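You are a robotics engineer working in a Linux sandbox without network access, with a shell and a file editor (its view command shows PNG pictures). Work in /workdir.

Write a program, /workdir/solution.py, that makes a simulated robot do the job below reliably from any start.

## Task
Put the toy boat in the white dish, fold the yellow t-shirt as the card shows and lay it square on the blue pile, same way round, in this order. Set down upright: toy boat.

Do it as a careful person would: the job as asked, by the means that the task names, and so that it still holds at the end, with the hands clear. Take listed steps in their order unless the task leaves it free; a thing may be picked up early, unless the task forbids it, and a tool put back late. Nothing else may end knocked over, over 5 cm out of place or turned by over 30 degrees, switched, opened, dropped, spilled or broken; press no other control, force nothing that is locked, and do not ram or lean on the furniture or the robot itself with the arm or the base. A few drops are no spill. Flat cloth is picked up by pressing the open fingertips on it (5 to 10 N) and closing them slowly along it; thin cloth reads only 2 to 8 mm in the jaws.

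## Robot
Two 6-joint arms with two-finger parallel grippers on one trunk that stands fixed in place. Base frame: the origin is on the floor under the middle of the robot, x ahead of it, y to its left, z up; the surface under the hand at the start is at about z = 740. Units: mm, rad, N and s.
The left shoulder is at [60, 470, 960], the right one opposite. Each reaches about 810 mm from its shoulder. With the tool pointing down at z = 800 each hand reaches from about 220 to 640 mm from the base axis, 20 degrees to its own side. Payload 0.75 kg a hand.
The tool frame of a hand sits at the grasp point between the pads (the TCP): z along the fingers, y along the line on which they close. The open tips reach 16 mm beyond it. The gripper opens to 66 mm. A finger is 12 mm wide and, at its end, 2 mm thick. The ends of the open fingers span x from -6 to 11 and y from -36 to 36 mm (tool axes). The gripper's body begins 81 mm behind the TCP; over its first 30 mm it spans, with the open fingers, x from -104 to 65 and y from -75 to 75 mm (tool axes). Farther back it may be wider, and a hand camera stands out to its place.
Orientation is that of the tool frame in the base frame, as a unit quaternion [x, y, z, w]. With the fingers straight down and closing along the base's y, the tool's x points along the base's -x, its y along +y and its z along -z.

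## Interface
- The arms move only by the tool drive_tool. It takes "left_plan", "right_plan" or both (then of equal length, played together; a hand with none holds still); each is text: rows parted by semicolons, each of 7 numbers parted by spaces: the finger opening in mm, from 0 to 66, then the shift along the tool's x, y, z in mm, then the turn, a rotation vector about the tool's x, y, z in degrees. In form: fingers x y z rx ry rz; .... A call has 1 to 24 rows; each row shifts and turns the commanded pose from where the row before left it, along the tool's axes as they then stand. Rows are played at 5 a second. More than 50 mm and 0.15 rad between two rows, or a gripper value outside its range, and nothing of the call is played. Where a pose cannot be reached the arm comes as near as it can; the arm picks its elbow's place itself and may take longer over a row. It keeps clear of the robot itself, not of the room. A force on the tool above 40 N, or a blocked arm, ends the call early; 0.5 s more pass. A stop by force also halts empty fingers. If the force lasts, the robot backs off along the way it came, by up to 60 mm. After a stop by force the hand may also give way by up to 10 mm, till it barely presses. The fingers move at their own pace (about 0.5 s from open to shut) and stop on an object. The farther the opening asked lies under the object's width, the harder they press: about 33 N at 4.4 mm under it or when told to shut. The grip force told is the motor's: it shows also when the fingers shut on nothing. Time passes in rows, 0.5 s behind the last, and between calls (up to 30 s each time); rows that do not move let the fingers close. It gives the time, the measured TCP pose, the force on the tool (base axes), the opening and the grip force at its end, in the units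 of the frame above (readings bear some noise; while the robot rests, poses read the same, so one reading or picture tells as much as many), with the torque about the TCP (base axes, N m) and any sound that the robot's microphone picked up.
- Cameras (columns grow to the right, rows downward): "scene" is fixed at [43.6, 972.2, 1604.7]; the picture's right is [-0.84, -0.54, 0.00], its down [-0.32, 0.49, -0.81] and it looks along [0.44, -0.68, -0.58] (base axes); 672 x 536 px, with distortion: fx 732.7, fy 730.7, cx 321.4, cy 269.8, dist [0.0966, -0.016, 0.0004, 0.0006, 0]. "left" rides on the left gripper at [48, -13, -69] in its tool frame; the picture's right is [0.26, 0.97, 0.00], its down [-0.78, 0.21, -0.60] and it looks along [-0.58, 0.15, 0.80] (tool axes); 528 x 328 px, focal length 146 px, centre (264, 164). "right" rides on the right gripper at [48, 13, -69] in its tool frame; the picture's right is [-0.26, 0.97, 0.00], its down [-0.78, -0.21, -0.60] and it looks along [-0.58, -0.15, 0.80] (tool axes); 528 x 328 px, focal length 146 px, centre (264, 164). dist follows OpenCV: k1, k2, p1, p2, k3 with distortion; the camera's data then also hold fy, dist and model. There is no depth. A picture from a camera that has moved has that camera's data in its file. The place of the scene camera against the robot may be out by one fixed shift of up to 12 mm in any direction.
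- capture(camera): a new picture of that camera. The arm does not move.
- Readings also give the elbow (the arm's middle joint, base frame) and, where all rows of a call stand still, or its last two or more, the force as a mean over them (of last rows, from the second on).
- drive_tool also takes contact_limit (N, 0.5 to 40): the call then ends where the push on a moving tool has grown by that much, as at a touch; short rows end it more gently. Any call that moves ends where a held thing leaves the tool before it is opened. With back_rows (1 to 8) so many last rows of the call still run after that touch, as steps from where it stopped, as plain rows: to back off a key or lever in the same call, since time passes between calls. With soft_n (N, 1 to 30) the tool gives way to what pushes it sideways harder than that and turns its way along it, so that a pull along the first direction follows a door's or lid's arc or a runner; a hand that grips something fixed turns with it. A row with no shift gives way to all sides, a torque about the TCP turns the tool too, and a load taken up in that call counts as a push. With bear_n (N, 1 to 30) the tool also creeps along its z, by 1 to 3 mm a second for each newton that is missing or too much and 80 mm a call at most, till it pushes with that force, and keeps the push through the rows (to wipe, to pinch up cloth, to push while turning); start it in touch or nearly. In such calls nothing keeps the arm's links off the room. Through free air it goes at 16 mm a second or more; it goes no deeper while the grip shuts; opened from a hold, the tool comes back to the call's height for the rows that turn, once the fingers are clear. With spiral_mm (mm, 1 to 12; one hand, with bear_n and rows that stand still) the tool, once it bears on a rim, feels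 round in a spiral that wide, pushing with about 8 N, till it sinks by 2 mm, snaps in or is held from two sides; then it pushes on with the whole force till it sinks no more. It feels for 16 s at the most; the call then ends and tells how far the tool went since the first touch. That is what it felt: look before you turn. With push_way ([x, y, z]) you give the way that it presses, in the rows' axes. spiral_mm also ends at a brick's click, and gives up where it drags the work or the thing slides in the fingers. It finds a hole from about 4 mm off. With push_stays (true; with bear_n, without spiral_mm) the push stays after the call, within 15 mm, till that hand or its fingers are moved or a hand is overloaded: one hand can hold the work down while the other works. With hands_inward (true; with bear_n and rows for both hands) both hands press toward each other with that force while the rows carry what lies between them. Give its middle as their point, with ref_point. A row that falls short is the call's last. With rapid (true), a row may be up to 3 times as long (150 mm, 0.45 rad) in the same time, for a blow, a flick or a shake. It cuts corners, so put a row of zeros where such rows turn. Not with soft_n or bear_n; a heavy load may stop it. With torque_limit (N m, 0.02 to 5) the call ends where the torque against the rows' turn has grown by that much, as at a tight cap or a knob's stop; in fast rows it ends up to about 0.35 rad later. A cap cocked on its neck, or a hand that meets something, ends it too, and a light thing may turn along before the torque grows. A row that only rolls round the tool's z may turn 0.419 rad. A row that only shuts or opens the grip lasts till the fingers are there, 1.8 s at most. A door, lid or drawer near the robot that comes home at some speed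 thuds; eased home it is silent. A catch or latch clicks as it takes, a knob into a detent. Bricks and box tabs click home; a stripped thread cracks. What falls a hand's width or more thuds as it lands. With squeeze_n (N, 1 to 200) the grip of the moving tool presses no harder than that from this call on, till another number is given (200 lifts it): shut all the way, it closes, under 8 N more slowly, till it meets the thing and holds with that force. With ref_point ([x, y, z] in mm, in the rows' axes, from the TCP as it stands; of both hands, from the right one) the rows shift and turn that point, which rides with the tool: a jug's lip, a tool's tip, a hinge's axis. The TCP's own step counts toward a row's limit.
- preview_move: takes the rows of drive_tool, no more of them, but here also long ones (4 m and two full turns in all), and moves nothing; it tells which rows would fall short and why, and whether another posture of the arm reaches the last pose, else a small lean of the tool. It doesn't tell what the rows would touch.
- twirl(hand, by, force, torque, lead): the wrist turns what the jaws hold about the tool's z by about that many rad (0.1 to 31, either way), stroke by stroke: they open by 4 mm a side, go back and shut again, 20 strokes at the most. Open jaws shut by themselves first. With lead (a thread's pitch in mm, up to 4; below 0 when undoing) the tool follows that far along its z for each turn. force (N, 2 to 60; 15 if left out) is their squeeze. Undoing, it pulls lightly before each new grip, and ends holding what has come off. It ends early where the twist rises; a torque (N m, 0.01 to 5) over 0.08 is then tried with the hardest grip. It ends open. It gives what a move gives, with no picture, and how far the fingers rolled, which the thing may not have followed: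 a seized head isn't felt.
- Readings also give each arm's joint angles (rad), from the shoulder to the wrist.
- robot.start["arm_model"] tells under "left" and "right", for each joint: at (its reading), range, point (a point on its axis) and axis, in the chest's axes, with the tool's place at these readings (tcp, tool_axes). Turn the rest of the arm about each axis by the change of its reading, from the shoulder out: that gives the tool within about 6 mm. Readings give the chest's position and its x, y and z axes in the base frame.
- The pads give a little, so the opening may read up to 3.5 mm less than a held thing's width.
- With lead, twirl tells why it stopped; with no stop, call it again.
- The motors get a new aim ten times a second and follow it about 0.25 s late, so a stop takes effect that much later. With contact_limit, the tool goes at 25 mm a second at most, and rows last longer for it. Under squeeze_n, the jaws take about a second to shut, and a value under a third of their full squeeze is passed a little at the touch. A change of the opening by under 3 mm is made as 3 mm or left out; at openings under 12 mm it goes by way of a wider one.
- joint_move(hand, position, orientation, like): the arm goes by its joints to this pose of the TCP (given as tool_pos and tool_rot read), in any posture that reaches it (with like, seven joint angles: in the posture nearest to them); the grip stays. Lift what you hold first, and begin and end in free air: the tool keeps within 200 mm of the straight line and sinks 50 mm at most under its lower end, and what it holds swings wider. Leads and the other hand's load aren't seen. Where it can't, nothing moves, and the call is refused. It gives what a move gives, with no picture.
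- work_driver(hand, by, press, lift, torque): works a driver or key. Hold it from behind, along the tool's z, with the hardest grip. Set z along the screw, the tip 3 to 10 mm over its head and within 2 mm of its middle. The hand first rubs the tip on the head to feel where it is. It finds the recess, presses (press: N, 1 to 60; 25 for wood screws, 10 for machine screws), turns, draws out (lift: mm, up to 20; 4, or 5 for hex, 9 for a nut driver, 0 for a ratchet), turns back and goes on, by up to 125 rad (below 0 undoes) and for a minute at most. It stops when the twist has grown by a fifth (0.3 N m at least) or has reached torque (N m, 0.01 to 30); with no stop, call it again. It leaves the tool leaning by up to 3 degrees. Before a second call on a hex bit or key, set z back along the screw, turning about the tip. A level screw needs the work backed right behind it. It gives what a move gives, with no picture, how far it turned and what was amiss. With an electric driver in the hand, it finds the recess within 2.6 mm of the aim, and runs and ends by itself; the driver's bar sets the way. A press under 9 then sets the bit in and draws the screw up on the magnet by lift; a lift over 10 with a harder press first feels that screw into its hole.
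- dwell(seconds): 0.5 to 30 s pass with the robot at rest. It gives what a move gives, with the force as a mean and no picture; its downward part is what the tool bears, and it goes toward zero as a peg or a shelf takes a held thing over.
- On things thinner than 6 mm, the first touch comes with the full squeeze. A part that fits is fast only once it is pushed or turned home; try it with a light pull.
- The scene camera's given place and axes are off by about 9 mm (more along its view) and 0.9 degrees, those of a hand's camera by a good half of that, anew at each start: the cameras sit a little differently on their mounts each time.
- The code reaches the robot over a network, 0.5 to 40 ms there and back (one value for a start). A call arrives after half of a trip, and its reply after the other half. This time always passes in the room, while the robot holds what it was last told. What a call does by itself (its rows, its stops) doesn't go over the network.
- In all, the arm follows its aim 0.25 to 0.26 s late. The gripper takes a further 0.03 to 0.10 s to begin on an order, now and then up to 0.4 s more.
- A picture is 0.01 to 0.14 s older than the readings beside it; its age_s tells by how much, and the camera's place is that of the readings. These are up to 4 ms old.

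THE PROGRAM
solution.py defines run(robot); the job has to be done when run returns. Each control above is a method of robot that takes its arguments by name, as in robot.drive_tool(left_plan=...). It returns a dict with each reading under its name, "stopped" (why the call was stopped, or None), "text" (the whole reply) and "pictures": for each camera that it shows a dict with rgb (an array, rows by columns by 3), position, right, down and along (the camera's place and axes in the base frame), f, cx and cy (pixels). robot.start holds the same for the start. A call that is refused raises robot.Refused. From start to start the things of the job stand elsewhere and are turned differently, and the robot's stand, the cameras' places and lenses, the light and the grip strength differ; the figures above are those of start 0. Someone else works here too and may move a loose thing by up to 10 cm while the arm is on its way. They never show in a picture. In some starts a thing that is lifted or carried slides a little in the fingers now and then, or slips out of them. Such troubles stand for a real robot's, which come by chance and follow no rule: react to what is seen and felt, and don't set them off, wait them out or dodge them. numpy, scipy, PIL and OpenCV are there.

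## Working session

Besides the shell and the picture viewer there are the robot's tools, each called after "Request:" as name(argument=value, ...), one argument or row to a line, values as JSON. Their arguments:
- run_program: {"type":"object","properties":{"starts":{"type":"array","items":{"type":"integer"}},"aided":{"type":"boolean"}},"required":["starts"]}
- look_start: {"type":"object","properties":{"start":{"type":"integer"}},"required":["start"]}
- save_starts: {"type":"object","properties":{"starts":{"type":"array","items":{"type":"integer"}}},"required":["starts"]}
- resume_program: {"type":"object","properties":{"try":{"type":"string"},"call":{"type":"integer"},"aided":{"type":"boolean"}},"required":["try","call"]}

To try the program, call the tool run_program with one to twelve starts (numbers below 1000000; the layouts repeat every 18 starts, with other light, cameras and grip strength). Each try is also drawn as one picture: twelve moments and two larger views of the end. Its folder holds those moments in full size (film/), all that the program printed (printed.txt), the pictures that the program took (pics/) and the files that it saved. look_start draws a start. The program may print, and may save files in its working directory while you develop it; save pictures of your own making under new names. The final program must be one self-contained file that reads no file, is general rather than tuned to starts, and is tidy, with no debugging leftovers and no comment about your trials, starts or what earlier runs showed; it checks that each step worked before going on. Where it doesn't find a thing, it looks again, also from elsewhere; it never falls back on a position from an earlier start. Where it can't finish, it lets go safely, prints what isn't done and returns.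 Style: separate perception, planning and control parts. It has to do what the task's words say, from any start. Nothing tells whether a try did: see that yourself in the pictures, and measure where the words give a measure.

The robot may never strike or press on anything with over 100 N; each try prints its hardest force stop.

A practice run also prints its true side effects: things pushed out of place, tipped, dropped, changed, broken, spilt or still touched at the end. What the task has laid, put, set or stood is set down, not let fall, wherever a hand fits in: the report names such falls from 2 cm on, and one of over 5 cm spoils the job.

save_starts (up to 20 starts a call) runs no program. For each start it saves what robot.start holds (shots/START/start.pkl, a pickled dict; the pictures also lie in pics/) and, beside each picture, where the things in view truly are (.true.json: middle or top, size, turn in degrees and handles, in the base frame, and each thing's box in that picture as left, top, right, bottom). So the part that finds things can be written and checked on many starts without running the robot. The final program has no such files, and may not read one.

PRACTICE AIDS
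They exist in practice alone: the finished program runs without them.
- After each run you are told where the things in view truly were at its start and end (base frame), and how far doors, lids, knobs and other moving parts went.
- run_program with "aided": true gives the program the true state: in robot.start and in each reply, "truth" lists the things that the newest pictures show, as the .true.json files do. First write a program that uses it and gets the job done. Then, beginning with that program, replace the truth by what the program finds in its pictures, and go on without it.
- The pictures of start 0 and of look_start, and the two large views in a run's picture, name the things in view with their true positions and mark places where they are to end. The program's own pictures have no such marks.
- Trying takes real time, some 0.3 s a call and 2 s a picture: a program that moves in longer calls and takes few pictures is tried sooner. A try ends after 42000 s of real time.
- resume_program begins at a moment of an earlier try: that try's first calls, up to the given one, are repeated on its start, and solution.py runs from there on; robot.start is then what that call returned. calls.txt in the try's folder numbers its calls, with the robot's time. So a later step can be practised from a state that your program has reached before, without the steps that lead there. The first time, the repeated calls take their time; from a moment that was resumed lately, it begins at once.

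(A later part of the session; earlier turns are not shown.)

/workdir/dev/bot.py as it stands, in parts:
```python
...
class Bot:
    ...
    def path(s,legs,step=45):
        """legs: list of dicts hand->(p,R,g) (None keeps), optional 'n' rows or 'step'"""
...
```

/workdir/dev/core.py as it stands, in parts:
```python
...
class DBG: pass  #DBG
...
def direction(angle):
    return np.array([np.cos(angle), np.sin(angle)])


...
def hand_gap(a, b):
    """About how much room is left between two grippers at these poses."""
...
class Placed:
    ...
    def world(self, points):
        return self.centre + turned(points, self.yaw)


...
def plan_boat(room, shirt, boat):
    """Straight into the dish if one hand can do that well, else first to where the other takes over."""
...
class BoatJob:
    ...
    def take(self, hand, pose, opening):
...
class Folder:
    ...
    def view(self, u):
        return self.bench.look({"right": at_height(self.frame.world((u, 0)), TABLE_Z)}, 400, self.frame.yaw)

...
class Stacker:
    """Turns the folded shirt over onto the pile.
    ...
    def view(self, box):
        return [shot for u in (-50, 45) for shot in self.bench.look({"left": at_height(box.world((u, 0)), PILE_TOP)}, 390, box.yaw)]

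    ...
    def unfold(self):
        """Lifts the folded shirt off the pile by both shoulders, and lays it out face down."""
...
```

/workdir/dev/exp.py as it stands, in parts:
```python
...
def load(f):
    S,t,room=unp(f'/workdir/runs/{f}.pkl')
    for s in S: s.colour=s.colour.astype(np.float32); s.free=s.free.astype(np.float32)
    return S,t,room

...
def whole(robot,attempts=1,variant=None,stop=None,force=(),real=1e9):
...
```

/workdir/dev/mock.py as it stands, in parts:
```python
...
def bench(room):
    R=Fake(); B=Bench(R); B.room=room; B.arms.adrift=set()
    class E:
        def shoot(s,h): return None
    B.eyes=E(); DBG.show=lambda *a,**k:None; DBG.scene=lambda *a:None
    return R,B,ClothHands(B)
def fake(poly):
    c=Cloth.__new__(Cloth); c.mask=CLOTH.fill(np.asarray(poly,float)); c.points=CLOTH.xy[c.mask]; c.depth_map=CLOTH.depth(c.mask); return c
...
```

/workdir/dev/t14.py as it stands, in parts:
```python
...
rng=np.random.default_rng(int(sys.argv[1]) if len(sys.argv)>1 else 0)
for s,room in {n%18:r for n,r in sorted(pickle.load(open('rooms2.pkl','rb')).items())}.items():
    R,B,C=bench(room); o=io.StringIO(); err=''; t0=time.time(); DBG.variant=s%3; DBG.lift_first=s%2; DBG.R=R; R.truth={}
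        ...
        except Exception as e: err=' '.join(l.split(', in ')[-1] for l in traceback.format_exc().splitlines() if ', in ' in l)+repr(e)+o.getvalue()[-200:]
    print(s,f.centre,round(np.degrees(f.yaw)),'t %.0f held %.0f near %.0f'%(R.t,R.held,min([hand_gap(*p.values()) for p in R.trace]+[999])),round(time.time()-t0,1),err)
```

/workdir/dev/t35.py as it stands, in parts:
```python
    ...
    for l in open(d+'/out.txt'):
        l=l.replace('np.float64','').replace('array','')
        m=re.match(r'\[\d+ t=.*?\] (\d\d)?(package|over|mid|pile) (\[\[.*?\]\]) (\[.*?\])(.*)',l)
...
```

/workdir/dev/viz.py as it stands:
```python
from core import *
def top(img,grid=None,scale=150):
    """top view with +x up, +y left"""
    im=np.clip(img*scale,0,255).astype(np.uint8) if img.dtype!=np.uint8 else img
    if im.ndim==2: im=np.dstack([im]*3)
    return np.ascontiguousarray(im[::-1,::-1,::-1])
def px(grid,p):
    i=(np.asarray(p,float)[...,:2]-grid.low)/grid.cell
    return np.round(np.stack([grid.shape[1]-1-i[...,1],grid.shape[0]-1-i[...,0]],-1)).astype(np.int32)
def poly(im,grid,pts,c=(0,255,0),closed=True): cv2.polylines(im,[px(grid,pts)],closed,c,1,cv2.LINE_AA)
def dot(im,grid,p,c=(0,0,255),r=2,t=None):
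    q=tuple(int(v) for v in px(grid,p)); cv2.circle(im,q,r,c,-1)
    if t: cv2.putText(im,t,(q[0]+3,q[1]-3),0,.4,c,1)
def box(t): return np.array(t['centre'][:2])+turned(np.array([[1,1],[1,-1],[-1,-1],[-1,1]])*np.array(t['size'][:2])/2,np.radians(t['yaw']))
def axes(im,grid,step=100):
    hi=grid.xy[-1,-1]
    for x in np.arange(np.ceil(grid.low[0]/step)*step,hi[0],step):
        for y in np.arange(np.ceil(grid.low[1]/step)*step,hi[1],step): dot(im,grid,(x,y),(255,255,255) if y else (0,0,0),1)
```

```bash
cd /workdir/dev; cat t54.py; cat > t65.py <<'E'
from mock import *
rng=np.random.default_rng(int(sys.argv[1]) if len(sys.argv)>1 else 0)
for s,room in sorted(pickle.load(open('rooms2.pkl','rb')).items()):
    R,B,C=bench(room); o=io.StringIO(); err=''; DBG.R=R; R.truth={}
    with contextlib.redirect_stdout(o):
        try:
            K=Stacker(B,C); K.find_pile=lambda covered=0: K.view(B.room.pile); sh=rng.normal(0,8,2)
            K.inspect=lambda: (K.view(B.room.pile),(fake(B.room.pile.world(sh+np.array([(112,50),(85,93),(-110,93),(-110,-93),(85,-93),(112,-50)]))),None))[1]
            K.unfold()
        except Exception as e: err=' '.join(l.split(', in ')[-1] for l in traceback.format_exc().splitlines() if ', in ' in l)+repr(e)+o.getvalue()[-120:]
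    print(s,'near %.0f'%min([hand_gap(*p.values()) for p in R.trace]+[999]),[re.sub(r'array|\(\[[-. 0]*\]\)','',l)[10:] for l in o.getvalue().splitlines() if 'shut' in l],err)
E
sed -i '1a import re' t65.py; python3 t65.py | cut -c1-420
```

```text
from mock import *
import glob,re
seen=set()
for d in sorted(glob.glob('../runs/02[89]_*')+glob.glob('../runs/03*_*'),reverse=True):
    n=int(d.split('start')[1])%18
    if n in seen: continue
    seen.add(n); room=unp(d+'/bench.pkl')[3]
    m=re.search(r'^boat (Box.*\)) \[',open(d+'/out.txt').read(),re.M); boat=eval(m[1],{'Box':Box,'array':np.array,'np':np})
    S=load(d[8:]+'/'+os.path.basename(sorted(glob.glob(d+'/s_01*'))[0])[:-4])[0]; shirt=find_yellow(S,room,765.)
    p=plan_boat(room,shirt,boat); print(n,boat.centre,round(np.degrees(boat.yaw)),p.hand,'roll %.2f lean %.2f'%(p.take.R[2,1],np.arccos(-p.take.R[2,2])),tip_of(p.take)[2].round(),'-> roll %.2f lean %.2f'%(p.stand.R[2,1],np.arccos(-p.stand.R[2,2])),tip_of(p.stand),room.dish.centre)
0 near 19 [" ('left', 3.0, 0, ([458.1, 189.7, 786. ]), ([-0. , -0. ,  3.4]), -74, 10) ('right', 3.0, 0, ([496.8,  48.6, 786. ]), ([0. , 0. , 3.4]), 91, 41) "] 
1 near 15 [" ('left', 3.0, 0, ([423.3, 258.8, 786. ]), ([-0. ,  0. ,  3.4]), 88, 3) ('right', 3.0, 0, ([415.8, 115.8, 786. ]), ([0. , 0. , 3.4]), 73, 31) "] 
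2 near 16 [" ('left', 3.0, 0, ([432.4, 218.9, 786. ]), ([0. , 0. , 3.4]), 86, 0) ('right', 3.0, 0, ([457.8,  78.4, 786. ]), ([0. , 0. , 3.4]), 86, 34) "] 
3 near 17 [" ('left', 3.0, 0, ([403.2, 280.3, 786. ]), ([-0. , -0. ,  3.4]), 89, 0) ('right', 3.0, 0, ([399.5, 137.2, 786. ]), ([ 0. , -0. ,  3.4]), 74, 34) "] 
4 near 22 [" ('left', 3.0, 0, ([633.7, 129.9, 786. ]), ([0. , 0. , 3.4]), -74, 34) ('right', 3.0, 0, ([539.6,  16.2, 786. ]), ([-0. , -0. ,  3.4]), 61, 31) "] 
5 near 14 [" ('left', 3.0, 0, ([418.7, 252.5, 786. ]), ([-0. , -0. ,  3.4]), -90, 7) ('right', 3.0, 0, ([419. , 106.9, 786. ]), ([-0. , -0. ,  3.4]), 90, 34) "] 
6 near 20 [" ('left', 3.0, 0, ([420.1, 248.5, 786. ]), ([0. , 0. , 3.4]), 87, 7) ('right', 3.0, 0, ([411.9, 104.3, 786. ]), ([ 0. , -0. ,  3.4]), 72, 28) "] 
7 near 15 [" ('left', 3.0, 0, ([435.9, 256.5, 786. ]), ([-0. ,  0. ,  3.4]), 75, 7) ('right', 3.0, 0, ([397.4, 121.1, 786. ]), ([-0. ,  0. ,  3.4]), 60, 28) "] 
8 near 14 [" ('left', 3.0, 0, ([448.9, 244.9, 786. ]), ([-0. ,  0. ,  3.4]), 82, 3) ('right', 3.0, 0, ([427.2, 104.9, 786. ]), ([-0. ,  0. ,  3.4]), 67, 31) "] 
9 near 22 [" ('left', 3.0, 0, ([430.1, 254.7, 786. ]), ([-0. , -0. ,  3.4]), 77, 0) ('right', 3.0, 0, ([433.3, 111.8, 786. ]), ([0. , 0. , 3.4]), 77, 34) "] 
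10 near 16 [" ('left', 3.0, 0, ([440.8, 228.9, 786. ]), ([0. , 0. , 3.4]), 83, 0) ('right', 3.0, 0, ([459.8,  87.8, 786. ]), ([-0. ,  0. ,  3.4]), 83, 34) "] 
11 near 22 [" ('left', 3.0, 0, ([419.3, 250. , 786. ]), ([-0. , -0. ,  3.4]), 77, 0) ('right', 3.0, 0, ([422.4, 107.7, 786. ]), ([0. , 0. , 3.4]), 77, 31) "] 
12 near 16 [" ('left', 3.0, 0, ([396.2, 268.8, 786. ]), ([ 0. , -0. ,  3.4]), 78, 0) ('right', 3.0, 0, ([401.3, 126.4, 786. ]), ([ 0. , -0. ,  3.4]), 78, 31) "] 
13 near 14 [" ('left', 3.0, 0, ([419.2, 257.6, 786. ]), ([0. , 0. , 3.4]), 83, 7) ('right', 3.0, 0, ([399.3, 117.5, 786. ]), ([ 0. , -0. ,  3.4]), 68, 28) "] 
15 near 16 [" ('left', 3.0, 0, ([420.7, 270.6, 786. ]), ([-0. , -0. ,  3.4]), 78, 0) ('right', 3.0, 0, ([391.7, 131.9, 786. ]), ([0. , 0. , 3.4]), 78, 31) "] 
16 near 19 [" ('left', 3.0, 0, ([422.1, 224.3, 786. ]), ([0. , 0. , 3.4]), 84, 0) ('right', 3.0, 0, ([442.9,  83.7, 786. ]), ([-0. ,  0. ,  3.4]), 84, 31) "] 
17 near 17 [" ('left', 3.0, 0, ([446.6, 217.3, 786. ]), ([ 0. , -0. ,  3.4]), 84, 0) ('right', 3.0, 0, ([468.6,  75. , 786. ]), ([-0. , -0. ,  3.4]), 84, 34) "] 
18 near 19 [" ('left', 3.0, 0, ([458. , 195.7, 786. ]), ([ 0. , -0. ,  3.4]), -74, 10) ('right', 3.0, 0, ([494.7,  54.4, 786. ]), ([ 0. , -0. ,  3.4]), 91, 41) "] 
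19 near 15 [" ('left', 3.0, 0, ([413.1, 257.8, 786. ]), ([-0. , -0. ,  3.4]), 87, 7) ('right', 3.0, 0, ([404.1, 114.7, 786. ]), ([ 0. , -0. ,  3.4]), 72, 28) "] 
20 near 15 [" ('left', 3.0, 0, ([442.1, 228.1, 786. ]), ([-0. ,  0. ,  3.4]), 87, 3) ('right', 3.0, 0, ([467.9,  87.2, 786. ]), ([0. , 0. , 3.4]), 72, 34) "] 
21 near 16 [" ('left', 3.0, 0, ([387.2, 285. , 786. ]), ([ 0. , -0. ,  3.4]), 88, 3) ('right', 3.0, 0, ([380., 142., 786.]), ([-0. , -0. ,  3.4]), 73, 31) "] 
22 near 24 [" ('left', 3.0, 0, ([649.1, 124.5, 786. ]), ([0. , 0. , 3.4]), -12, 31) ('right', 3.0, 0, ([561.4,  15. , 786. ]), ([-0. , -0. ,  3.4]), 63, 38) "] 
23 near 19 [" ('left', 3.0, 0, ([425.3, 251.2, 786. ]), ([ 0. , -0. ,  3.4]), 89, 3) ('right', 3.0, 0, ([419.7, 107.9, 786. ]), ([0. , 0. , 3.4]), 74, 31) "] 
24 near 14 [" ('left', 3.0, 0, ([453. , 256.1, 786. ]), ([-0. ,  0. ,  3.4]), 87, 0) ('right', 3.0, 0, ([443.6, 114.5, 786. ]), ([-0. ,  0. ,  3.4]), 72, 38) "] 
25 near 17 [" ('left', 3.0, 0, ([462.6, 267.5, 786. ]), ([-0. ,  0. ,  3.4]), 75, 0) ('right', 3.0, 0, ([422.5, 129.7, 786. ]), ([ 0. , -0. ,  3.4]), 60, 34) "] 
26 near 19 [" ('left', 3.0, 0, ([454.1, 236.6, 786. ]), ([0. , 0. , 3.4]), 82, 7) ('right', 3.0, 0, ([432. ,  94.7, 786. ]), ([-0. ,  0. ,  3.4]), 67, 28) "] 
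27 near 22 [" ('left', 3.0, 0, ([429.4, 248. , 786. ]), ([ 0. , -0. ,  3.4]), 78, 0) ('right', 3.0, 0, ([433.3, 105.9, 786. ]), ([-0. , -0. ,  3.4]), 78, 34) "] 
28 near 15 [" ('left', 3.0, 0, ([429.6, 230.6, 786. ]), ([0. , 0. , 3.4]), 80, 0) ('right', 3.0, 0, ([440.7,  88.5, 786. ]), ([ 0. , -0. ,  3.4]), 80, 31) "] 
29 near 23 [" ('left', 3.0, 0, ([428.3, 254.7, 786. ]), ([-0. ,  0. ,  3.4]), 77, 0) ('right', 3.0, 0, ([430.2, 111. , 786. ]), ([-0. , -0. ,  3.4]), 77, 34) "] 
30 near 15 [" ('left', 3.0, 0, ([378.4, 259. , 786. ]), ([0. , 0. , 3.4]), 78, 0) ('right', 3.0, 0, ([384.6, 118.5, 786. ]), ([ 0. , -0. ,  3.4]), 78, 28) "] 
31 near 15 [" ('left', 3.0, 0, ([424.2, 246.3, 786. ]), ([ 0. , -0. ,  3.4]), 86, 7) ('right', 3.0, 0, ([413. , 103.1, 786. ]), ([ 0. , -0. ,  3.4]), 71, 28) "] 
32 near 25 [" ('left', 3.0, 0, ([478.2, 223.8, 786. ]), ([ 0. , -0. ,  3.4]), 75, 0) ('right', 3.0, 0, ([475.7,  82. , 786. ]), ([0. , 0. , 3.4]), 75, 34) "] 
35 near 16 [" ('left', 3.0, 0, ([450.1, 212.4, 786. ]), ([-0. ,  0. ,  3.4]), 84, 0) ('right', 3.0, 0, ([470.9,  71.2, 786. ]), ([-0. ,  0. ,  3.4]), 84, 34) "] 
39 near 16 [" ('left', 3.0, 0, ([408.9, 282.3, 786. ]), ([ 0. , -0. ,  3.4]), 88, 0) ('right', 3.0, 0, ([399.9, 139.4, 786. ]), ([0. , 0. , 3.4]), 73, 34) "] 
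40 near 19 [" ('left', 3.0, 0, ([637.3, 117.4, 786. ]), ([-0. , -0. ,  3.4]), -73, 41) ('right', 3.0, 0, ([542.6,   4. , 786. ]), ([-0. ,  0. ,  3.4]), 47, 28) "] 
```

```bash
cd /workdir/dev; sed -i "s/\^boat (Box/^boat (?:Upright)?(Bo/; s/{'Box':Box,/{'Box':Box,'Boat':Box,/" t54.py; cat >> t54.py <<'E'
    rng=np.random.default_rng(n); res=[]
    for k in range(8):
        b=boat._replace(centre=room.dish.centre+(rng.normal(0,12,2) if k<4 else direction(rng.uniform(3,4.5))*85),yaw=rng.uniform(-3,3)); p=plan_boat(room,shirt,b); res.append(p and (p.hand[0],int(p.opening),round(p.take.R[2,1],1)))
    print('     ',*res)
E
python3 t54.py | sed 's/np.float64//g'; cat > /workdir/solution.py <<'E'
import sys; sys.path.insert(0,'/workdir/dev')
from exp import *
def run(robot):
    core.ROUNDS=8; DBG.trial=True
    whole(robot,2,force=range(1000),real=9000)
E
rm -rf src_035; cp -r src src_035
```

```text
8 [ 561.  -150.3] 96 right roll -0.02 lean 0.02 745.0 -> roll 0.06 lean 0.06 [455.8 -15.8 746.2] [607.5 295. ]
      ('l', 36, (0.0)) ('l', 36, (0.0)) ('l', 52, (0.0)) ('l', 36, (0.0)) ('l', 36, (0.0)) ('l', 36, (0.0)) ('l', 52, (0.0)) ('l', 52, (0.0))
7 [420.6 -74.2] -152 right roll 0.00 lean 0.00 745.0 -> roll 0.00 lean 0.00 [404.2 -44.2 745. ] [670. 270.]
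      ('l', 52, (0.2)) ('l', 36, (-0.0)) ('l', 52, (0.1)) ('l', 36, (0.1)) ('l', 52, (-0.0)) ('l', 52, (-0.0)) ('l', 52, (0.1)) ('l', 36, (0.0))
5 [ 419.3 -202.4] -132 right roll 0.00 lean 0.00 745.0 -> roll 0.20 lean 0.20 [484.2  -4.2 749. ] [655. 170.]
      ('l', 36, (-0.0)) ('l', 52, (0.0)) ('l', 52, (-0.1)) ('l', 36, (0.3)) ('l', 36, (0.0)) ('l', 36, (0.1)) ('l', 36, (0.0)) ('l', 36, (-0.1))
4 [ 479.5 -296.9] 48 right roll 0.00 lean 0.60 745.0 -> roll 0.00 lean 0.60 [645.  -93.2 750. ] [650. -90.]
      ('r', 52, (0.3)) ('r', 52, (0.5)) ('r', 52, (0.5)) ('r', 52, (0.2)) ('r', 36, (-0.0)) ('r', 36, (0.2)) ('r', 36, (0.0)) ('r', 36, (0.0))
3 [ 529.6 -187.1] 160 right roll 0.00 lean 0.20 745.0 -> roll 0.06 lean 0.21 [446.   20.  746.2] [525.  95.]
      ('l', 36, (0.0)) ('l', 52, (-0.0)) ('l', 36, (0.0)) ('l', 36, (-0.0)) ('l', 52, (-0.0)) ('l', 36, (0.0)) ('l', 52, (0.0)) ('l', 36, (0.0))
1 [ 509.2 -173.1] 28 right roll 0.00 lean 0.40 745.0 -> roll -0.00 lean 0.55 [495.8  75.8 748. ] [570.  227.5]
      ('l', 52, (0.0)) ('l', 52, (0.0)) ('l', 36, (0.0)) ('l', 52, (0.0)) ('l', 36, (0.0)) ('l', 52, (0.0)) ('l', 52, (0.0)) ('l', 36, (0.0))
0 [543.   -9.2] -152 right roll 0.06 lean 0.40 746.0 -> roll 0.08 lean 0.41 [465.8  18.4 746.6] [560. 220.]
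      ('l', 52, (0.0)) ('l', 52, (0.0)) ('l', 52, (0.0)) ('l', 52, (0.0)) ('l', 36, (0.0)) ('l', 36, (0.0)) ('l', 36, (0.0)) ('l', 52, (0.0))
16 [ 462.9 -206.3] 124 right roll 0.00 lean 0.00 745.0 -> roll 0.00 lean 0.00 [495.8 -75.8 745. ] [560.  172.5]
      ('l', 52, (0.0)) ('l', 36, (0.0)) ('l', 36, (0.0)) ('l', 36, (0.0)) ('l', 36, (0.0)) ('l', 36, (0.0)) ('l', 36, (0.0)) ('l', 36, (0.0))
15 [367.3 -94.9] -128 left roll 0.16 lean 0.34 748.0 -> roll -0.00 lean 0.30 [612.1 210.1 750. ] [617.5 207.5]
      ('l', 36, (0.0)) ('l', 36, (0.0)) ('l', 36, (-0.0)) ('l', 36, (0.0)) ('l', 36, (0.0)) ('l', 36, (-0.0)) ('l', 36, (-0.0)) ('l', 36, (0.0))
14 [ 495.3 -271.1] -68 right roll 0.00 lean 0.00 745.0 -> roll 0.08 lean 0.08 [435.8   4.2 746.6] [612.5  82.5]
      ('l', 36, (0.4)) ('l', 36, (-0.1)) ('l', 52, (-0.0)) ('l', 36, (-0.1)) ('l', 52, (0.2)) ('l', 52, (-0.0)) ('l', 36, (0.2)) ('l', 36, (0.1))
12 [ 595.7 -213.3] -108 right roll 0.00 lean 0.10 745.0 -> roll 0.08 lean 0.13 [444.2  -4.2 746.6] [577.5 167.5]
      ('l', 52, (0.0)) ('l', 36, (-0.0)) ('l', 52, (0.0)) ('l', 52, (-0.0)) ('l', 36, (-0.0)) ('l', 52, (0.0)) ('l', 36, (0.0)) ('l', 36, (0.0))
11 [ 497.  -168.4] 132 right roll 0.00 lean 0.10 745.0 -> roll 0.12 lean 0.16 [515.8 -55.8 747.4] [567.5 130. ]
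      ('l', 52, (-0.0)) ('l', 52, (0.0)) ('l', 36, (-0.0)) ('l', 36, (0.0)) ('l', 36, (0.0)) ('l', 36, (0.0)) ('l', 52, (0.0)) ('l', 52, (-0.0))
9 [476.6 -73.3] -88 left roll 0.08 lean 0.51 747.0 -> roll -0.00 lean 0.50 [584.6 212.6 750. ] [590. 210.]
      ('l', 36, (0.0)) ('l', 52, (-0.0)) ('l', 52, (0.0)) ('l', 36, (-0.0)) ('l', 36, (-0.0)) ('l', 36, (0.0)) ('l', 36, (0.0)) ('l', 36, (-0.0))
6 [ 517.9 -208.9] 144 right roll 0.00 lean 0.30 745.0 -> roll 0.00 lean 0.30 [434.8  57.  745. ] [590.  152.5]
      ('l', 36, (0.0)) ('l', 52, (0.0)) ('l', 52, (-0.0)) ('l', 52, (0.0)) ('l', 36, (0.0)) ('l', 36, (0.0)) ('l', 36, (0.0)) ('l', 36, (0.1))
2 [ 469.9 -259.1] 92 right roll 0.00 lean 0.00 745.0 -> roll 0.14 lean 0.14 [455.8   4.2 747.8] [632.5 125. ]
      ('l', 36, (0.0)) ('l', 36, (0.1)) ('l', 36, (0.1)) ('l', 36, (0.3)) ('l', 36, (0.2)) ('l', 52, (-0.2)) ('l', 52, (0.5)) ('l', 36, (0.1))
17 [ 474.  -184.2] -16 right roll 0.00 lean 0.00 745.0 -> roll 0.00 lean 0.00 [275.8  64.2 745. ] [592.5 240. ]
      ('l', 52, (0.0)) ('l', 36, (0.0)) ('l', 36, (0.0)) ('l', 52, (0.0)) ('l', 36, (0.0)) ('l', 52, (0.0)) ('l', 52, (0.0)) ('l', 36, (0.0))
13 [ 496.1 -221.3] 0 right roll 0.00 lean 0.00 745.0 -> roll 0.00 lean 0.00 [475.8 -55.8 745. ] [632.5 190. ]
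      ('l', 36, (0.1)) ('l', 52, (0.0)) ('l', 36, (0.0)) ('l', 36, (0.0)) ('l', 52, (-0.0)) ('l', 36, (0.0)) ('l', 36, (-0.0)) ('l', 36, (-0.1))
10 [ 410.5 -223. ] -128 right roll 0.00 lean 0.00 745.0 -> roll 0.00 lean 0.00 [484.2 -84.2 745. ] [562.5 265. ]
      ('l', 36, (0.0)) ('l', 52, (0.0)) ('l', 52, (0.0)) ('l', 36, (0.0)) ('l', 36, (0.0)) ('l', 36, (0.0)) ('l', 36, (0.0)) ('l', 36, (0.0))
```

```bash
cd /workdir/dev; cat > /workdir/solution.py <<'E'
import sys; sys.path.insert(0,'/workdir/dev')
from exp import *
def run(robot):
    core.ROUNDS=8; DBG.trial=True
    if int(os.getcwd().split('start')[-1].split('/')[0])%3==0: core.BY_HULL=core.BY_CABIN
    whole(robot,2,force=range(1000),real=9000)
E
grep -n "\.no" harness.py
```

```text
11:        s.no=int(os.getcwd().split('start')[-1].split('_')[0])
```

Request:
run_program(
  starts=[108,110,111,112,113,115,116,117,118,121,122,125],
  aided=true,
)

```text
start 108: the program ran to its end; ended at 776 s after 598 calls; force stops 0; side effects: none; picture: runs/035_start108/film.png
truly, at the start (base frame, mm): toy boat middle [544.0, -12.0, 757.0], turned -153.0 degrees; white dish top [562.0, 216.0, 745.0], turned -91.0 degrees; yellow t-shirt middle [347.0, -12.0, 768.0], its own corners (two of the hem, then the upper outer ends) [[291.0, 22.0, 742.0], [296.0, -70.0, 742.0], [319.0, -104.0, 741.0], [326.0, 79.0, 741.0]], the middle of its top edge [439.0, -57.0, 742.0], 21% lying open; folded blue t-shirt middle [356.0, 272.0, 771.0], turned -77.0 degrees; folded blue t-shirt middle [358.0, 270.0, 750.0], turned -80.0 degrees; white dish middle [562.0, 216.0, 751.0], turned -91.0 degrees
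truly, at the end (base frame, mm): toy boat middle [564.0, 214.0, 762.0], turned 153.0 degrees; white dish top [562.0, 216.0, 745.0], turned -91.0 degrees; yellow t-shirt middle [357.0, 274.0, 791.0], its own corners (two of the hem, then the upper outer ends) [[419.0, 328.0, 797.0], [451.0, 246.0, 786.0], [381.0, 273.0, 789.0], [387.0, 291.0, 789.0]], the middle of its top edge [468.0, 314.0, 783.0], 31% lying open; folded blue t-shirt middle [366.0, 268.0, 771.0], turned -77.0 degrees; folded blue t-shirt middle [369.0, 272.0, 750.0], turned -76.0 degrees; white dish middle [562.0, 216.0, 751.0], turned -91.0 degrees

start 110: the program ran to its end; ended at 826 s after 641 calls; force stops 0; side effects: none; picture: runs/035_start110/film.png
truly, at the start (base frame, mm): toy boat middle [470.0, -258.0, 757.0], turned 90.0 degrees; white dish top [627.0, 130.0, 745.0], turned -109.0 degrees; yellow t-shirt middle [367.0, -85.0, 768.0], its own corners (two of the hem, then the upper outer ends) [[309.0, -55.0, 742.0], [319.0, -146.0, 742.0], [343.0, -179.0, 741.0], [341.0, 5.0, 741.0]], the middle of its top edge [461.0, -126.0, 742.0], 20% lying open; folded blue t-shirt middle [360.0, 198.0, 771.0], turned -80.0 degrees; folded blue t-shirt middle [362.0, 196.0, 750.0], turned -82.0 degrees; white dish middle [627.0, 130.0, 751.0], turned -109.0 degrees
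truly, at the end (base frame, mm): toy boat middle [630.0, 130.0, 762.0], turned -31.0 degrees; white dish top [627.0, 131.0, 745.0], turned -108.0 degrees; yellow t-shirt middle [354.0, 179.0, 795.0], its own corners (two of the hem, then the upper outer ends) [[447.0, 242.0, 788.0], [430.0, 146.0, 790.0], [345.0, 181.0, 791.0], [421.0, 240.0, 798.0]], the middle of its top edge [470.0, 188.0, 786.0], 27% lying open; folded blue t-shirt middle [358.0, 185.0, 771.0], turned -79.0 degrees; folded blue t-shirt middle [360.0, 190.0, 750.0], turned -80.0 degrees

start 111: the program ran to its end; ended at 645 s after 524 calls; force stops 0; side effects: none; picture: runs/035_start111/film.png
truly, at the start (base frame, mm): toy boat middle [537.0, -186.0, 757.0], turned 161.0 degrees; white dish top [529.0, 99.0, 745.0], turned -86.0 degrees; yellow t-shirt middle [341.0, -30.0, 768.0], its own corners (two of the hem, then the upper outer ends) [[278.0, -13.0, 742.0], [308.0, -100.0, 742.0], [338.0, -127.0, 741.0], [296.0, 52.0, 741.0]], the middle of its top edge [441.0, -49.0, 742.0], 20% lying open; folded blue t-shirt middle [320.0, 261.0, 771.0], turned -92.0 degrees; folded blue t-shirt middle [318.0, 251.0, 750.0], turned -94.0 degrees; white dish middle [529.0, 99.0, 751.0], turned -86.0 degrees; folding card middle [754.0, -13.0, 872.0], turned -83.0 degrees
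truly, at the end (base frame, mm): toy boat middle [541.0, 126.0, 762.0], turned 145.0 degrees; white dish top [540.0, 127.0, 745.0], turned -83.0 degrees; yellow t-shirt middle [325.0, -158.0, 746.0], its own corners (two of the hem, then the upper outer ends) [[511.0, -339.0, 745.0], [524.0, -30.0, 743.0], [237.0, 83.0, 741.0], [257.0, -382.0, 744.0]], the middle of its top edge [188.0, -151.0, 742.0], 76% lying open; folded blue t-shirt middle [320.0, 261.0, 771.0], turned -92.0 degrees; folded blue t-shirt middle [318.0, 251.0, 750.0], turned -94.0 degrees; white dish middle [540.0, 127.0, 751.0], turned -83.0 degrees

start 112: the program ran to its end; ended at 336 s after 268 calls; force stops 0; side effects: none; picture: runs/035_start112/film.png
truly, at the start (base frame, mm): toy boat middle [478.0, -294.0, 757.0], turned 48.0 degrees; white dish top [644.0, -90.0, 745.0], turned -106.0 degrees; yellow t-shirt middle [288.0, -103.0, 768.0], its own corners (two of the hem, then the upper outer ends) [[265.0, -41.0, 742.0], [211.0, -115.0, 742.0], [207.0, -156.0, 741.0], [329.0, -19.0, 741.0]], the middle of its top edge [329.0, -196.0, 742.0], 21% lying open; folded blue t-shirt middle [547.0, 131.0, 771.0], turned -133.0 degrees; folded blue t-shirt middle [540.0, 125.0, 750.0], turned -136.0 degrees; folding card middle [712.0, -322.0, 872.0], turned -131.0 degrees; white dish middle [644.0, -90.0, 751.0], turned -106.0 degrees
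truly, at the end (base frame, mm): toy boat middle [678.0, -94.0, 762.0], turned 33.0 degrees; white dish top [673.0, -97.0, 745.0], turned -108.0 degrees; yellow t-shirt middle [384.0, -209.0, 746.0], its own corners (two of the hem, then the upper outer ends) [[492.0, 11.0, 742.0], [639.0, -250.0, 741.0], [390.0, -418.0, 741.0], [263.0, -92.0, 767.0]], the middle of its top edge [210.0, -287.0, 742.0], 85% lying open; folded blue t-shirt middle [547.0, 131.0, 771.0], turned -133.0 degrees; folded blue t-shirt middle [540.0, 125.0, 750.0], turned -136.0 degrees; folding card middle [736.0, -333.0, 872.0], turned -129.0 degrees

start 113: the program ran to its end; ended at 767 s after 601 calls; force stops 0; side effects: none; picture: runs/035_start113/film.png
truly, at the start (base frame, mm): toy boat middle [421.0, -201.0, 757.0], turned -129.0 degrees; white dish top [651.0, 177.0, 745.0], turned -124.0 degrees; yellow t-shirt middle [362.0, -39.0, 768.0], its own corners (two of the hem, then the upper outer ends) [[301.0, -14.0, 742.0], [320.0, -104.0, 742.0], [347.0, -134.0, 741.0], [327.0, 48.0, 741.0]], the middle of its top edge [458.0, -70.0, 742.0], 20% lying open; folded blue t-shirt middle [342.0, 315.0, 771.0], turned -92.0 degrees; folded blue t-shirt middle [341.0, 304.0, 750.0], turned -95.0 degrees; white dish middle [651.0, 177.0, 751.0], turned -124.0 degrees
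truly, at the end (base frame, mm): toy boat middle [654.0, 175.0, 762.0], turned -26.0 degrees; white dish top [651.0, 177.0, 745.0], turned -124.0 degrees; yellow t-shirt middle [482.0, -222.0, 746.0], its own corners (two of the hem, then the upper outer ends) [[602.0, 7.0, 756.0], [675.0, -223.0, 761.0], [461.0, -418.0, 765.0], [308.0, -84.0, 741.0]], the middle of its top edge [313.0, -331.0, 744.0], 87% lying open; folded blue t-shirt middle [340.0, 316.0, 771.0], turned -89.0 degrees; folded blue t-shirt middle [342.0, 316.0, 750.0], turned -90.0 degrees

start 115: the program ran to its end; ended at 652 s after 528 calls; force stops 0; side effects: none; picture: runs/035_start115/film.png
truly, at the start (base frame, mm): toy boat middle [415.0, -81.0, 757.0], turned -151.0 degrees; white dish top [664.0, 261.0, 745.0], turned -88.0 degrees; yellow t-shirt middle [339.0, 81.0, 768.0], its own corners (two of the hem, then the upper outer ends) [[286.0, 119.0, 742.0], [284.0, 27.0, 742.0], [303.0, -9.0, 741.0], [325.0, 173.0, 741.0]], the middle of its top edge [426.0, 29.0, 742.0], 21% lying open; folded blue t-shirt middle [396.0, 371.0, 771.0], turned -107.0 degrees; folded blue t-shirt middle [391.0, 364.0, 750.0], turned -110.0 degrees; white dish middle [664.0, 261.0, 751.0], turned -88.0 degrees
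truly, at the end (base frame, mm): toy boat middle [668.0, 260.0, 762.0], turned 160.0 degrees; white dish top [664.0, 261.0, 745.0], turned -88.0 degrees; yellow t-shirt middle [308.0, -38.0, 751.0], its own corners (two of the hem, then the upper outer ends) [[409.0, 7.0, 758.0], [309.0, 98.0, 750.0], [413.0, 122.0, 741.0], [281.0, -291.0, 756.0]], the middle of its top edge [409.0, -123.0, 742.0], 46% lying open; folded blue t-shirt middle [396.0, 369.0, 771.0], turned -105.0 degrees; folded blue t-shirt middle [396.0, 366.0, 750.0], turned -106.0 degrees; white dish middle [664.0, 261.0, 751.0], turned -88.0 degrees

start 116: the program ran to its end; ended at 731 s after 559 calls; force stops 0; side effects: none; picture: runs/035_start116/film.png
truly, at the start (base frame, mm): toy boat middle [555.0, -153.0, 757.0], turned 97.0 degrees; white dish top [600.0, 291.0, 745.0], turned -94.0 degrees; yellow t-shirt middle [388.0, 104.0, 768.0], its own corners (two of the hem, then the upper outer ends) [[323.0, 110.0, 742.0], [368.0, 30.0, 742.0], [402.0, 9.0, 741.0], [330.0, 177.0, 741.0]], the middle of its top edge [490.0, 103.0, 742.0], 20% lying open; folded blue t-shirt middle [395.0, 403.0, 771.0], turned -99.0 degrees; folded blue t-shirt middle [392.0, 390.0, 750.0], turned -102.0 degrees; white dish middle [600.0, 291.0, 751.0], turned -94.0 degrees
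truly, at the end (base frame, mm): toy boat middle [601.0, 292.0, 762.0], turned -18.0 degrees; white dish top [600.0, 291.0, 745.0], turned -94.0 degrees; yellow t-shirt middle [473.0, -234.0, 748.0], its own corners (two of the hem, then the upper outer ends) [[533.0, -3.0, 744.0], [631.0, -234.0, 760.0], [482.0, -446.0, 754.0], [247.0, -139.0, 745.0]], the middle of its top edge [330.0, -366.0, 742.0], 77% lying open; folded blue t-shirt middle [388.0, 402.0, 771.0], turned -97.0 degrees; folded blue t-shirt middle [389.0, 397.0, 750.0], turned -98.0 degrees; white dish middle [600.0, 291.0, 751.0], turned -94.0 degrees

start 117: the program ran to its end; ended at 753 s after 599 calls; force stops 0; side effects: none; picture: runs/035_start117/film.png
truly, at the start (base frame, mm): toy boat middle [483.0, -72.0, 757.0], turned -88.0 degrees; white dish top [596.0, 211.0, 745.0], turned -121.0 degrees; yellow t-shirt middle [426.0, 55.0, 768.0], its own corners (two of the hem, then the upper outer ends) [[362.0, 68.0, 742.0], [397.0, -17.0, 742.0], [429.0, -41.0, 741.0], [375.0, 134.0, 741.0]], the middle of its top edge [527.0, 43.0, 742.0], 20% lying open; folded blue t-shirt middle [354.0, 308.0, 771.0], turned -90.0 degrees; folded blue t-shirt middle [353.0, 298.0, 750.0], turned -93.0 degrees
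truly, at the end (base frame, mm): toy boat middle [598.0, 212.0, 762.0], turned -26.0 degrees; white dish top [596.0, 211.0, 745.0], turned -121.0 degrees; yellow t-shirt middle [340.0, 305.0, 794.0], its own corners (two of the hem, then the upper outer ends) [[439.0, 351.0, 786.0], [426.0, 270.0, 789.0], [364.0, 312.0, 787.0], [380.0, 356.0, 792.0]], the middle of its top edge [459.0, 299.0, 783.0], 28% lying open; folded blue t-shirt middle [349.0, 306.0, 771.0], turned -88.0 degrees; folded blue t-shirt middle [353.0, 309.0, 750.0], turned -88.0 degrees; white dish middle [596.0, 211.0, 751.0], turned -121.0 degrees

start 118: the program ran to its end; ended at 905 s after 716 calls; force stops 0; side effects: none; picture: runs/035_start118/film.png
truly, at the start (base frame, mm): toy boat middle [411.0, -225.0, 757.0], turned -130.0 degrees; white dish top [568.0, 261.0, 745.0], turned -85.0 degrees; yellow t-shirt middle [402.0, 19.0, 768.0], its own corners (two of the hem, then the upper outer ends) [[340.0, 39.0, 742.0], [366.0, -49.0, 742.0], [395.0, -77.0, 741.0], [361.0, 103.0, 741.0]], the middle of its top edge [501.0, -4.0, 742.0], 20% lying open; folded blue t-shirt middle [360.0, 293.0, 771.0], turned -85.0 degrees; folded blue t-shirt middle [362.0, 287.0, 750.0], turned -88.0 degrees; white dish middle [568.0, 261.0, 751.0], turned -85.0 degrees
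truly, at the end (base frame, mm): toy boat middle [574.0, 260.0, 762.0], turned -24.0 degrees; white dish top [568.0, 261.0, 745.0], turned -85.0 degrees; yellow t-shirt middle [329.0, 294.0, 792.0], its own corners (two of the hem, then the upper outer ends) [[411.0, 365.0, 787.0], [388.0, 221.0, 787.0], [373.0, 267.0, 787.0], [385.0, 292.0, 800.0]], the middle of its top edge [454.0, 300.0, 783.0], 30% lying open; folded blue t-shirt middle [364.0, 298.0, 771.0], turned -86.0 degrees; folded blue t-shirt middle [366.0, 302.0, 750.0], turned -84.0 degrees; white dish middle [568.0, 261.0, 751.0], turned -85.0 degrees

start 121: the program ran to its end; ended at 748 s after 567 calls; force stops 0; side effects: none; picture: runs/035_start121/film.png
truly, at the start (base frame, mm): toy boat middle [490.0, -223.0, 757.0], turned -3.0 degrees; white dish top [626.0, 190.0, 745.0], turned -91.0 degrees; yellow t-shirt middle [359.0, 9.0, 768.0], its own corners (two of the hem, then the upper outer ends) [[294.0, 4.0, 742.0], [351.0, -68.0, 742.0], [389.0, -82.0, 741.0], [289.0, 71.0, 741.0]], the middle of its top edge [460.0, 25.0, 742.0], 20% lying open; folded blue t-shirt middle [347.0, 278.0, 771.0], turned -97.0 degrees; folded blue t-shirt middle [345.0, 264.0, 750.0], turned -100.0 degrees; white dish middle [626.0, 190.0, 751.0], turned -91.0 degrees
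truly, at the end (base frame, mm): toy boat middle [628.0, 188.0, 762.0], turned -27.0 degrees; white dish top [626.0, 190.0, 745.0], turned -91.0 degrees; yellow t-shirt middle [394.0, -66.0, 756.0], its own corners (two of the hem, then the upper outer ends) [[318.0, -271.0, 742.0], [460.0, -182.0, 741.0], [465.0, -50.0, 746.0], [417.0, -14.0, 803.0]], the middle of its top edge [348.0, 18.0, 743.0], 49% lying open; folded blue t-shirt middle [344.0, 276.0, 771.0], turned -96.0 degrees; folded blue t-shirt middle [345.0, 274.0, 750.0], turned -96.0 degrees; white dish middle [626.0, 190.0, 751.0], turned -91.0 degrees

start 122: the program ran to its end; ended at 388 s after 315 calls; force stops 0; side effects: none; picture: runs/035_start122/film.png
truly, at the start (base frame, mm): toy boat middle [501.0, -267.0, 757.0], turned -68.0 degrees; white dish top [614.0, 88.0, 745.0], turned -115.0 degrees; yellow t-shirt middle [378.0, -110.0, 768.0], its own corners (two of the hem, then the upper outer ends) [[317.0, -84.0, 742.0], [335.0, -174.0, 742.0], [362.0, -205.0, 741.0], [344.0, -23.0, 741.0]], the middle of its top edge [474.0, -142.0, 742.0], 20% lying open; folded blue t-shirt middle [392.0, 160.0, 771.0], turned -91.0 degrees; folded blue t-shirt middle [391.0, 150.0, 750.0], turned -93.0 degrees; white dish middle [614.0, 88.0, 751.0], turned -115.0 degrees
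truly, at the end (base frame, mm): toy boat middle [628.0, 113.0, 762.0], turned -32.0 degrees; white dish top [624.0, 112.0, 745.0], turned -118.0 degrees; yellow t-shirt middle [412.0, -121.0, 766.0], its own corners (two of the hem, then the upper outer ends) [[514.0, -241.0, 742.0], [430.0, -76.0, 742.0], [413.0, -2.0, 741.0], [388.0, -196.0, 745.0]], the middle of its top edge [435.0, -83.0, 773.0], 20% lying open; folded blue t-shirt middle [392.0, 160.0, 771.0], turned -91.0 degrees; folded blue t-shirt middle [391.0, 150.0, 750.0], turned -93.0 degrees

start 125: the program ran to its end; ended at 721 s after 564 calls; force stops 0; side effects: none; picture: runs/035_start125/film.png
truly, at the start (base frame, mm): toy boat middle [469.0, -184.0, 757.0], turned -18.0 degrees; white dish top [590.0, 237.0, 745.0], turned -61.0 degrees; yellow t-shirt middle [440.0, 32.0, 768.0], its own corners (two of the hem, then the upper outer ends) [[375.0, 28.0, 742.0], [430.0, -45.0, 742.0], [468.0, -61.0, 741.0], [372.0, 95.0, 741.0]], the middle of its top edge [541.0, 45.0, 742.0], 21% lying open; folded blue t-shirt middle [352.0, 302.0, 771.0], turned -82.0 degrees; folded blue t-shirt middle [354.0, 299.0, 750.0], turned -85.0 degrees; white dish middle [590.0, 237.0, 751.0], turned -61.0 degrees
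truly, at the end (base frame, mm): toy boat middle [602.0, 234.0, 762.0], turned -40.0 degrees; white dish top [586.0, 253.0, 745.0], turned -62.0 degrees; yellow t-shirt middle [357.0, -83.0, 750.0], its own corners (two of the hem, then the upper outer ends) [[473.0, 89.0, 751.0], [533.0, -191.0, 748.0], [336.0, -318.0, 746.0], [269.0, 118.0, 741.0]], the middle of its top edge [358.0, -105.0, 742.0], 60% lying open; folded blue t-shirt middle [353.0, 300.0, 771.0], turned -80.0 degrees; folded blue t-shirt middle [356.0, 306.0, 750.0], turned -81.0 degrees; white dish middle [586.0, 253.0, 751.0], turned -62.0 degrees
```

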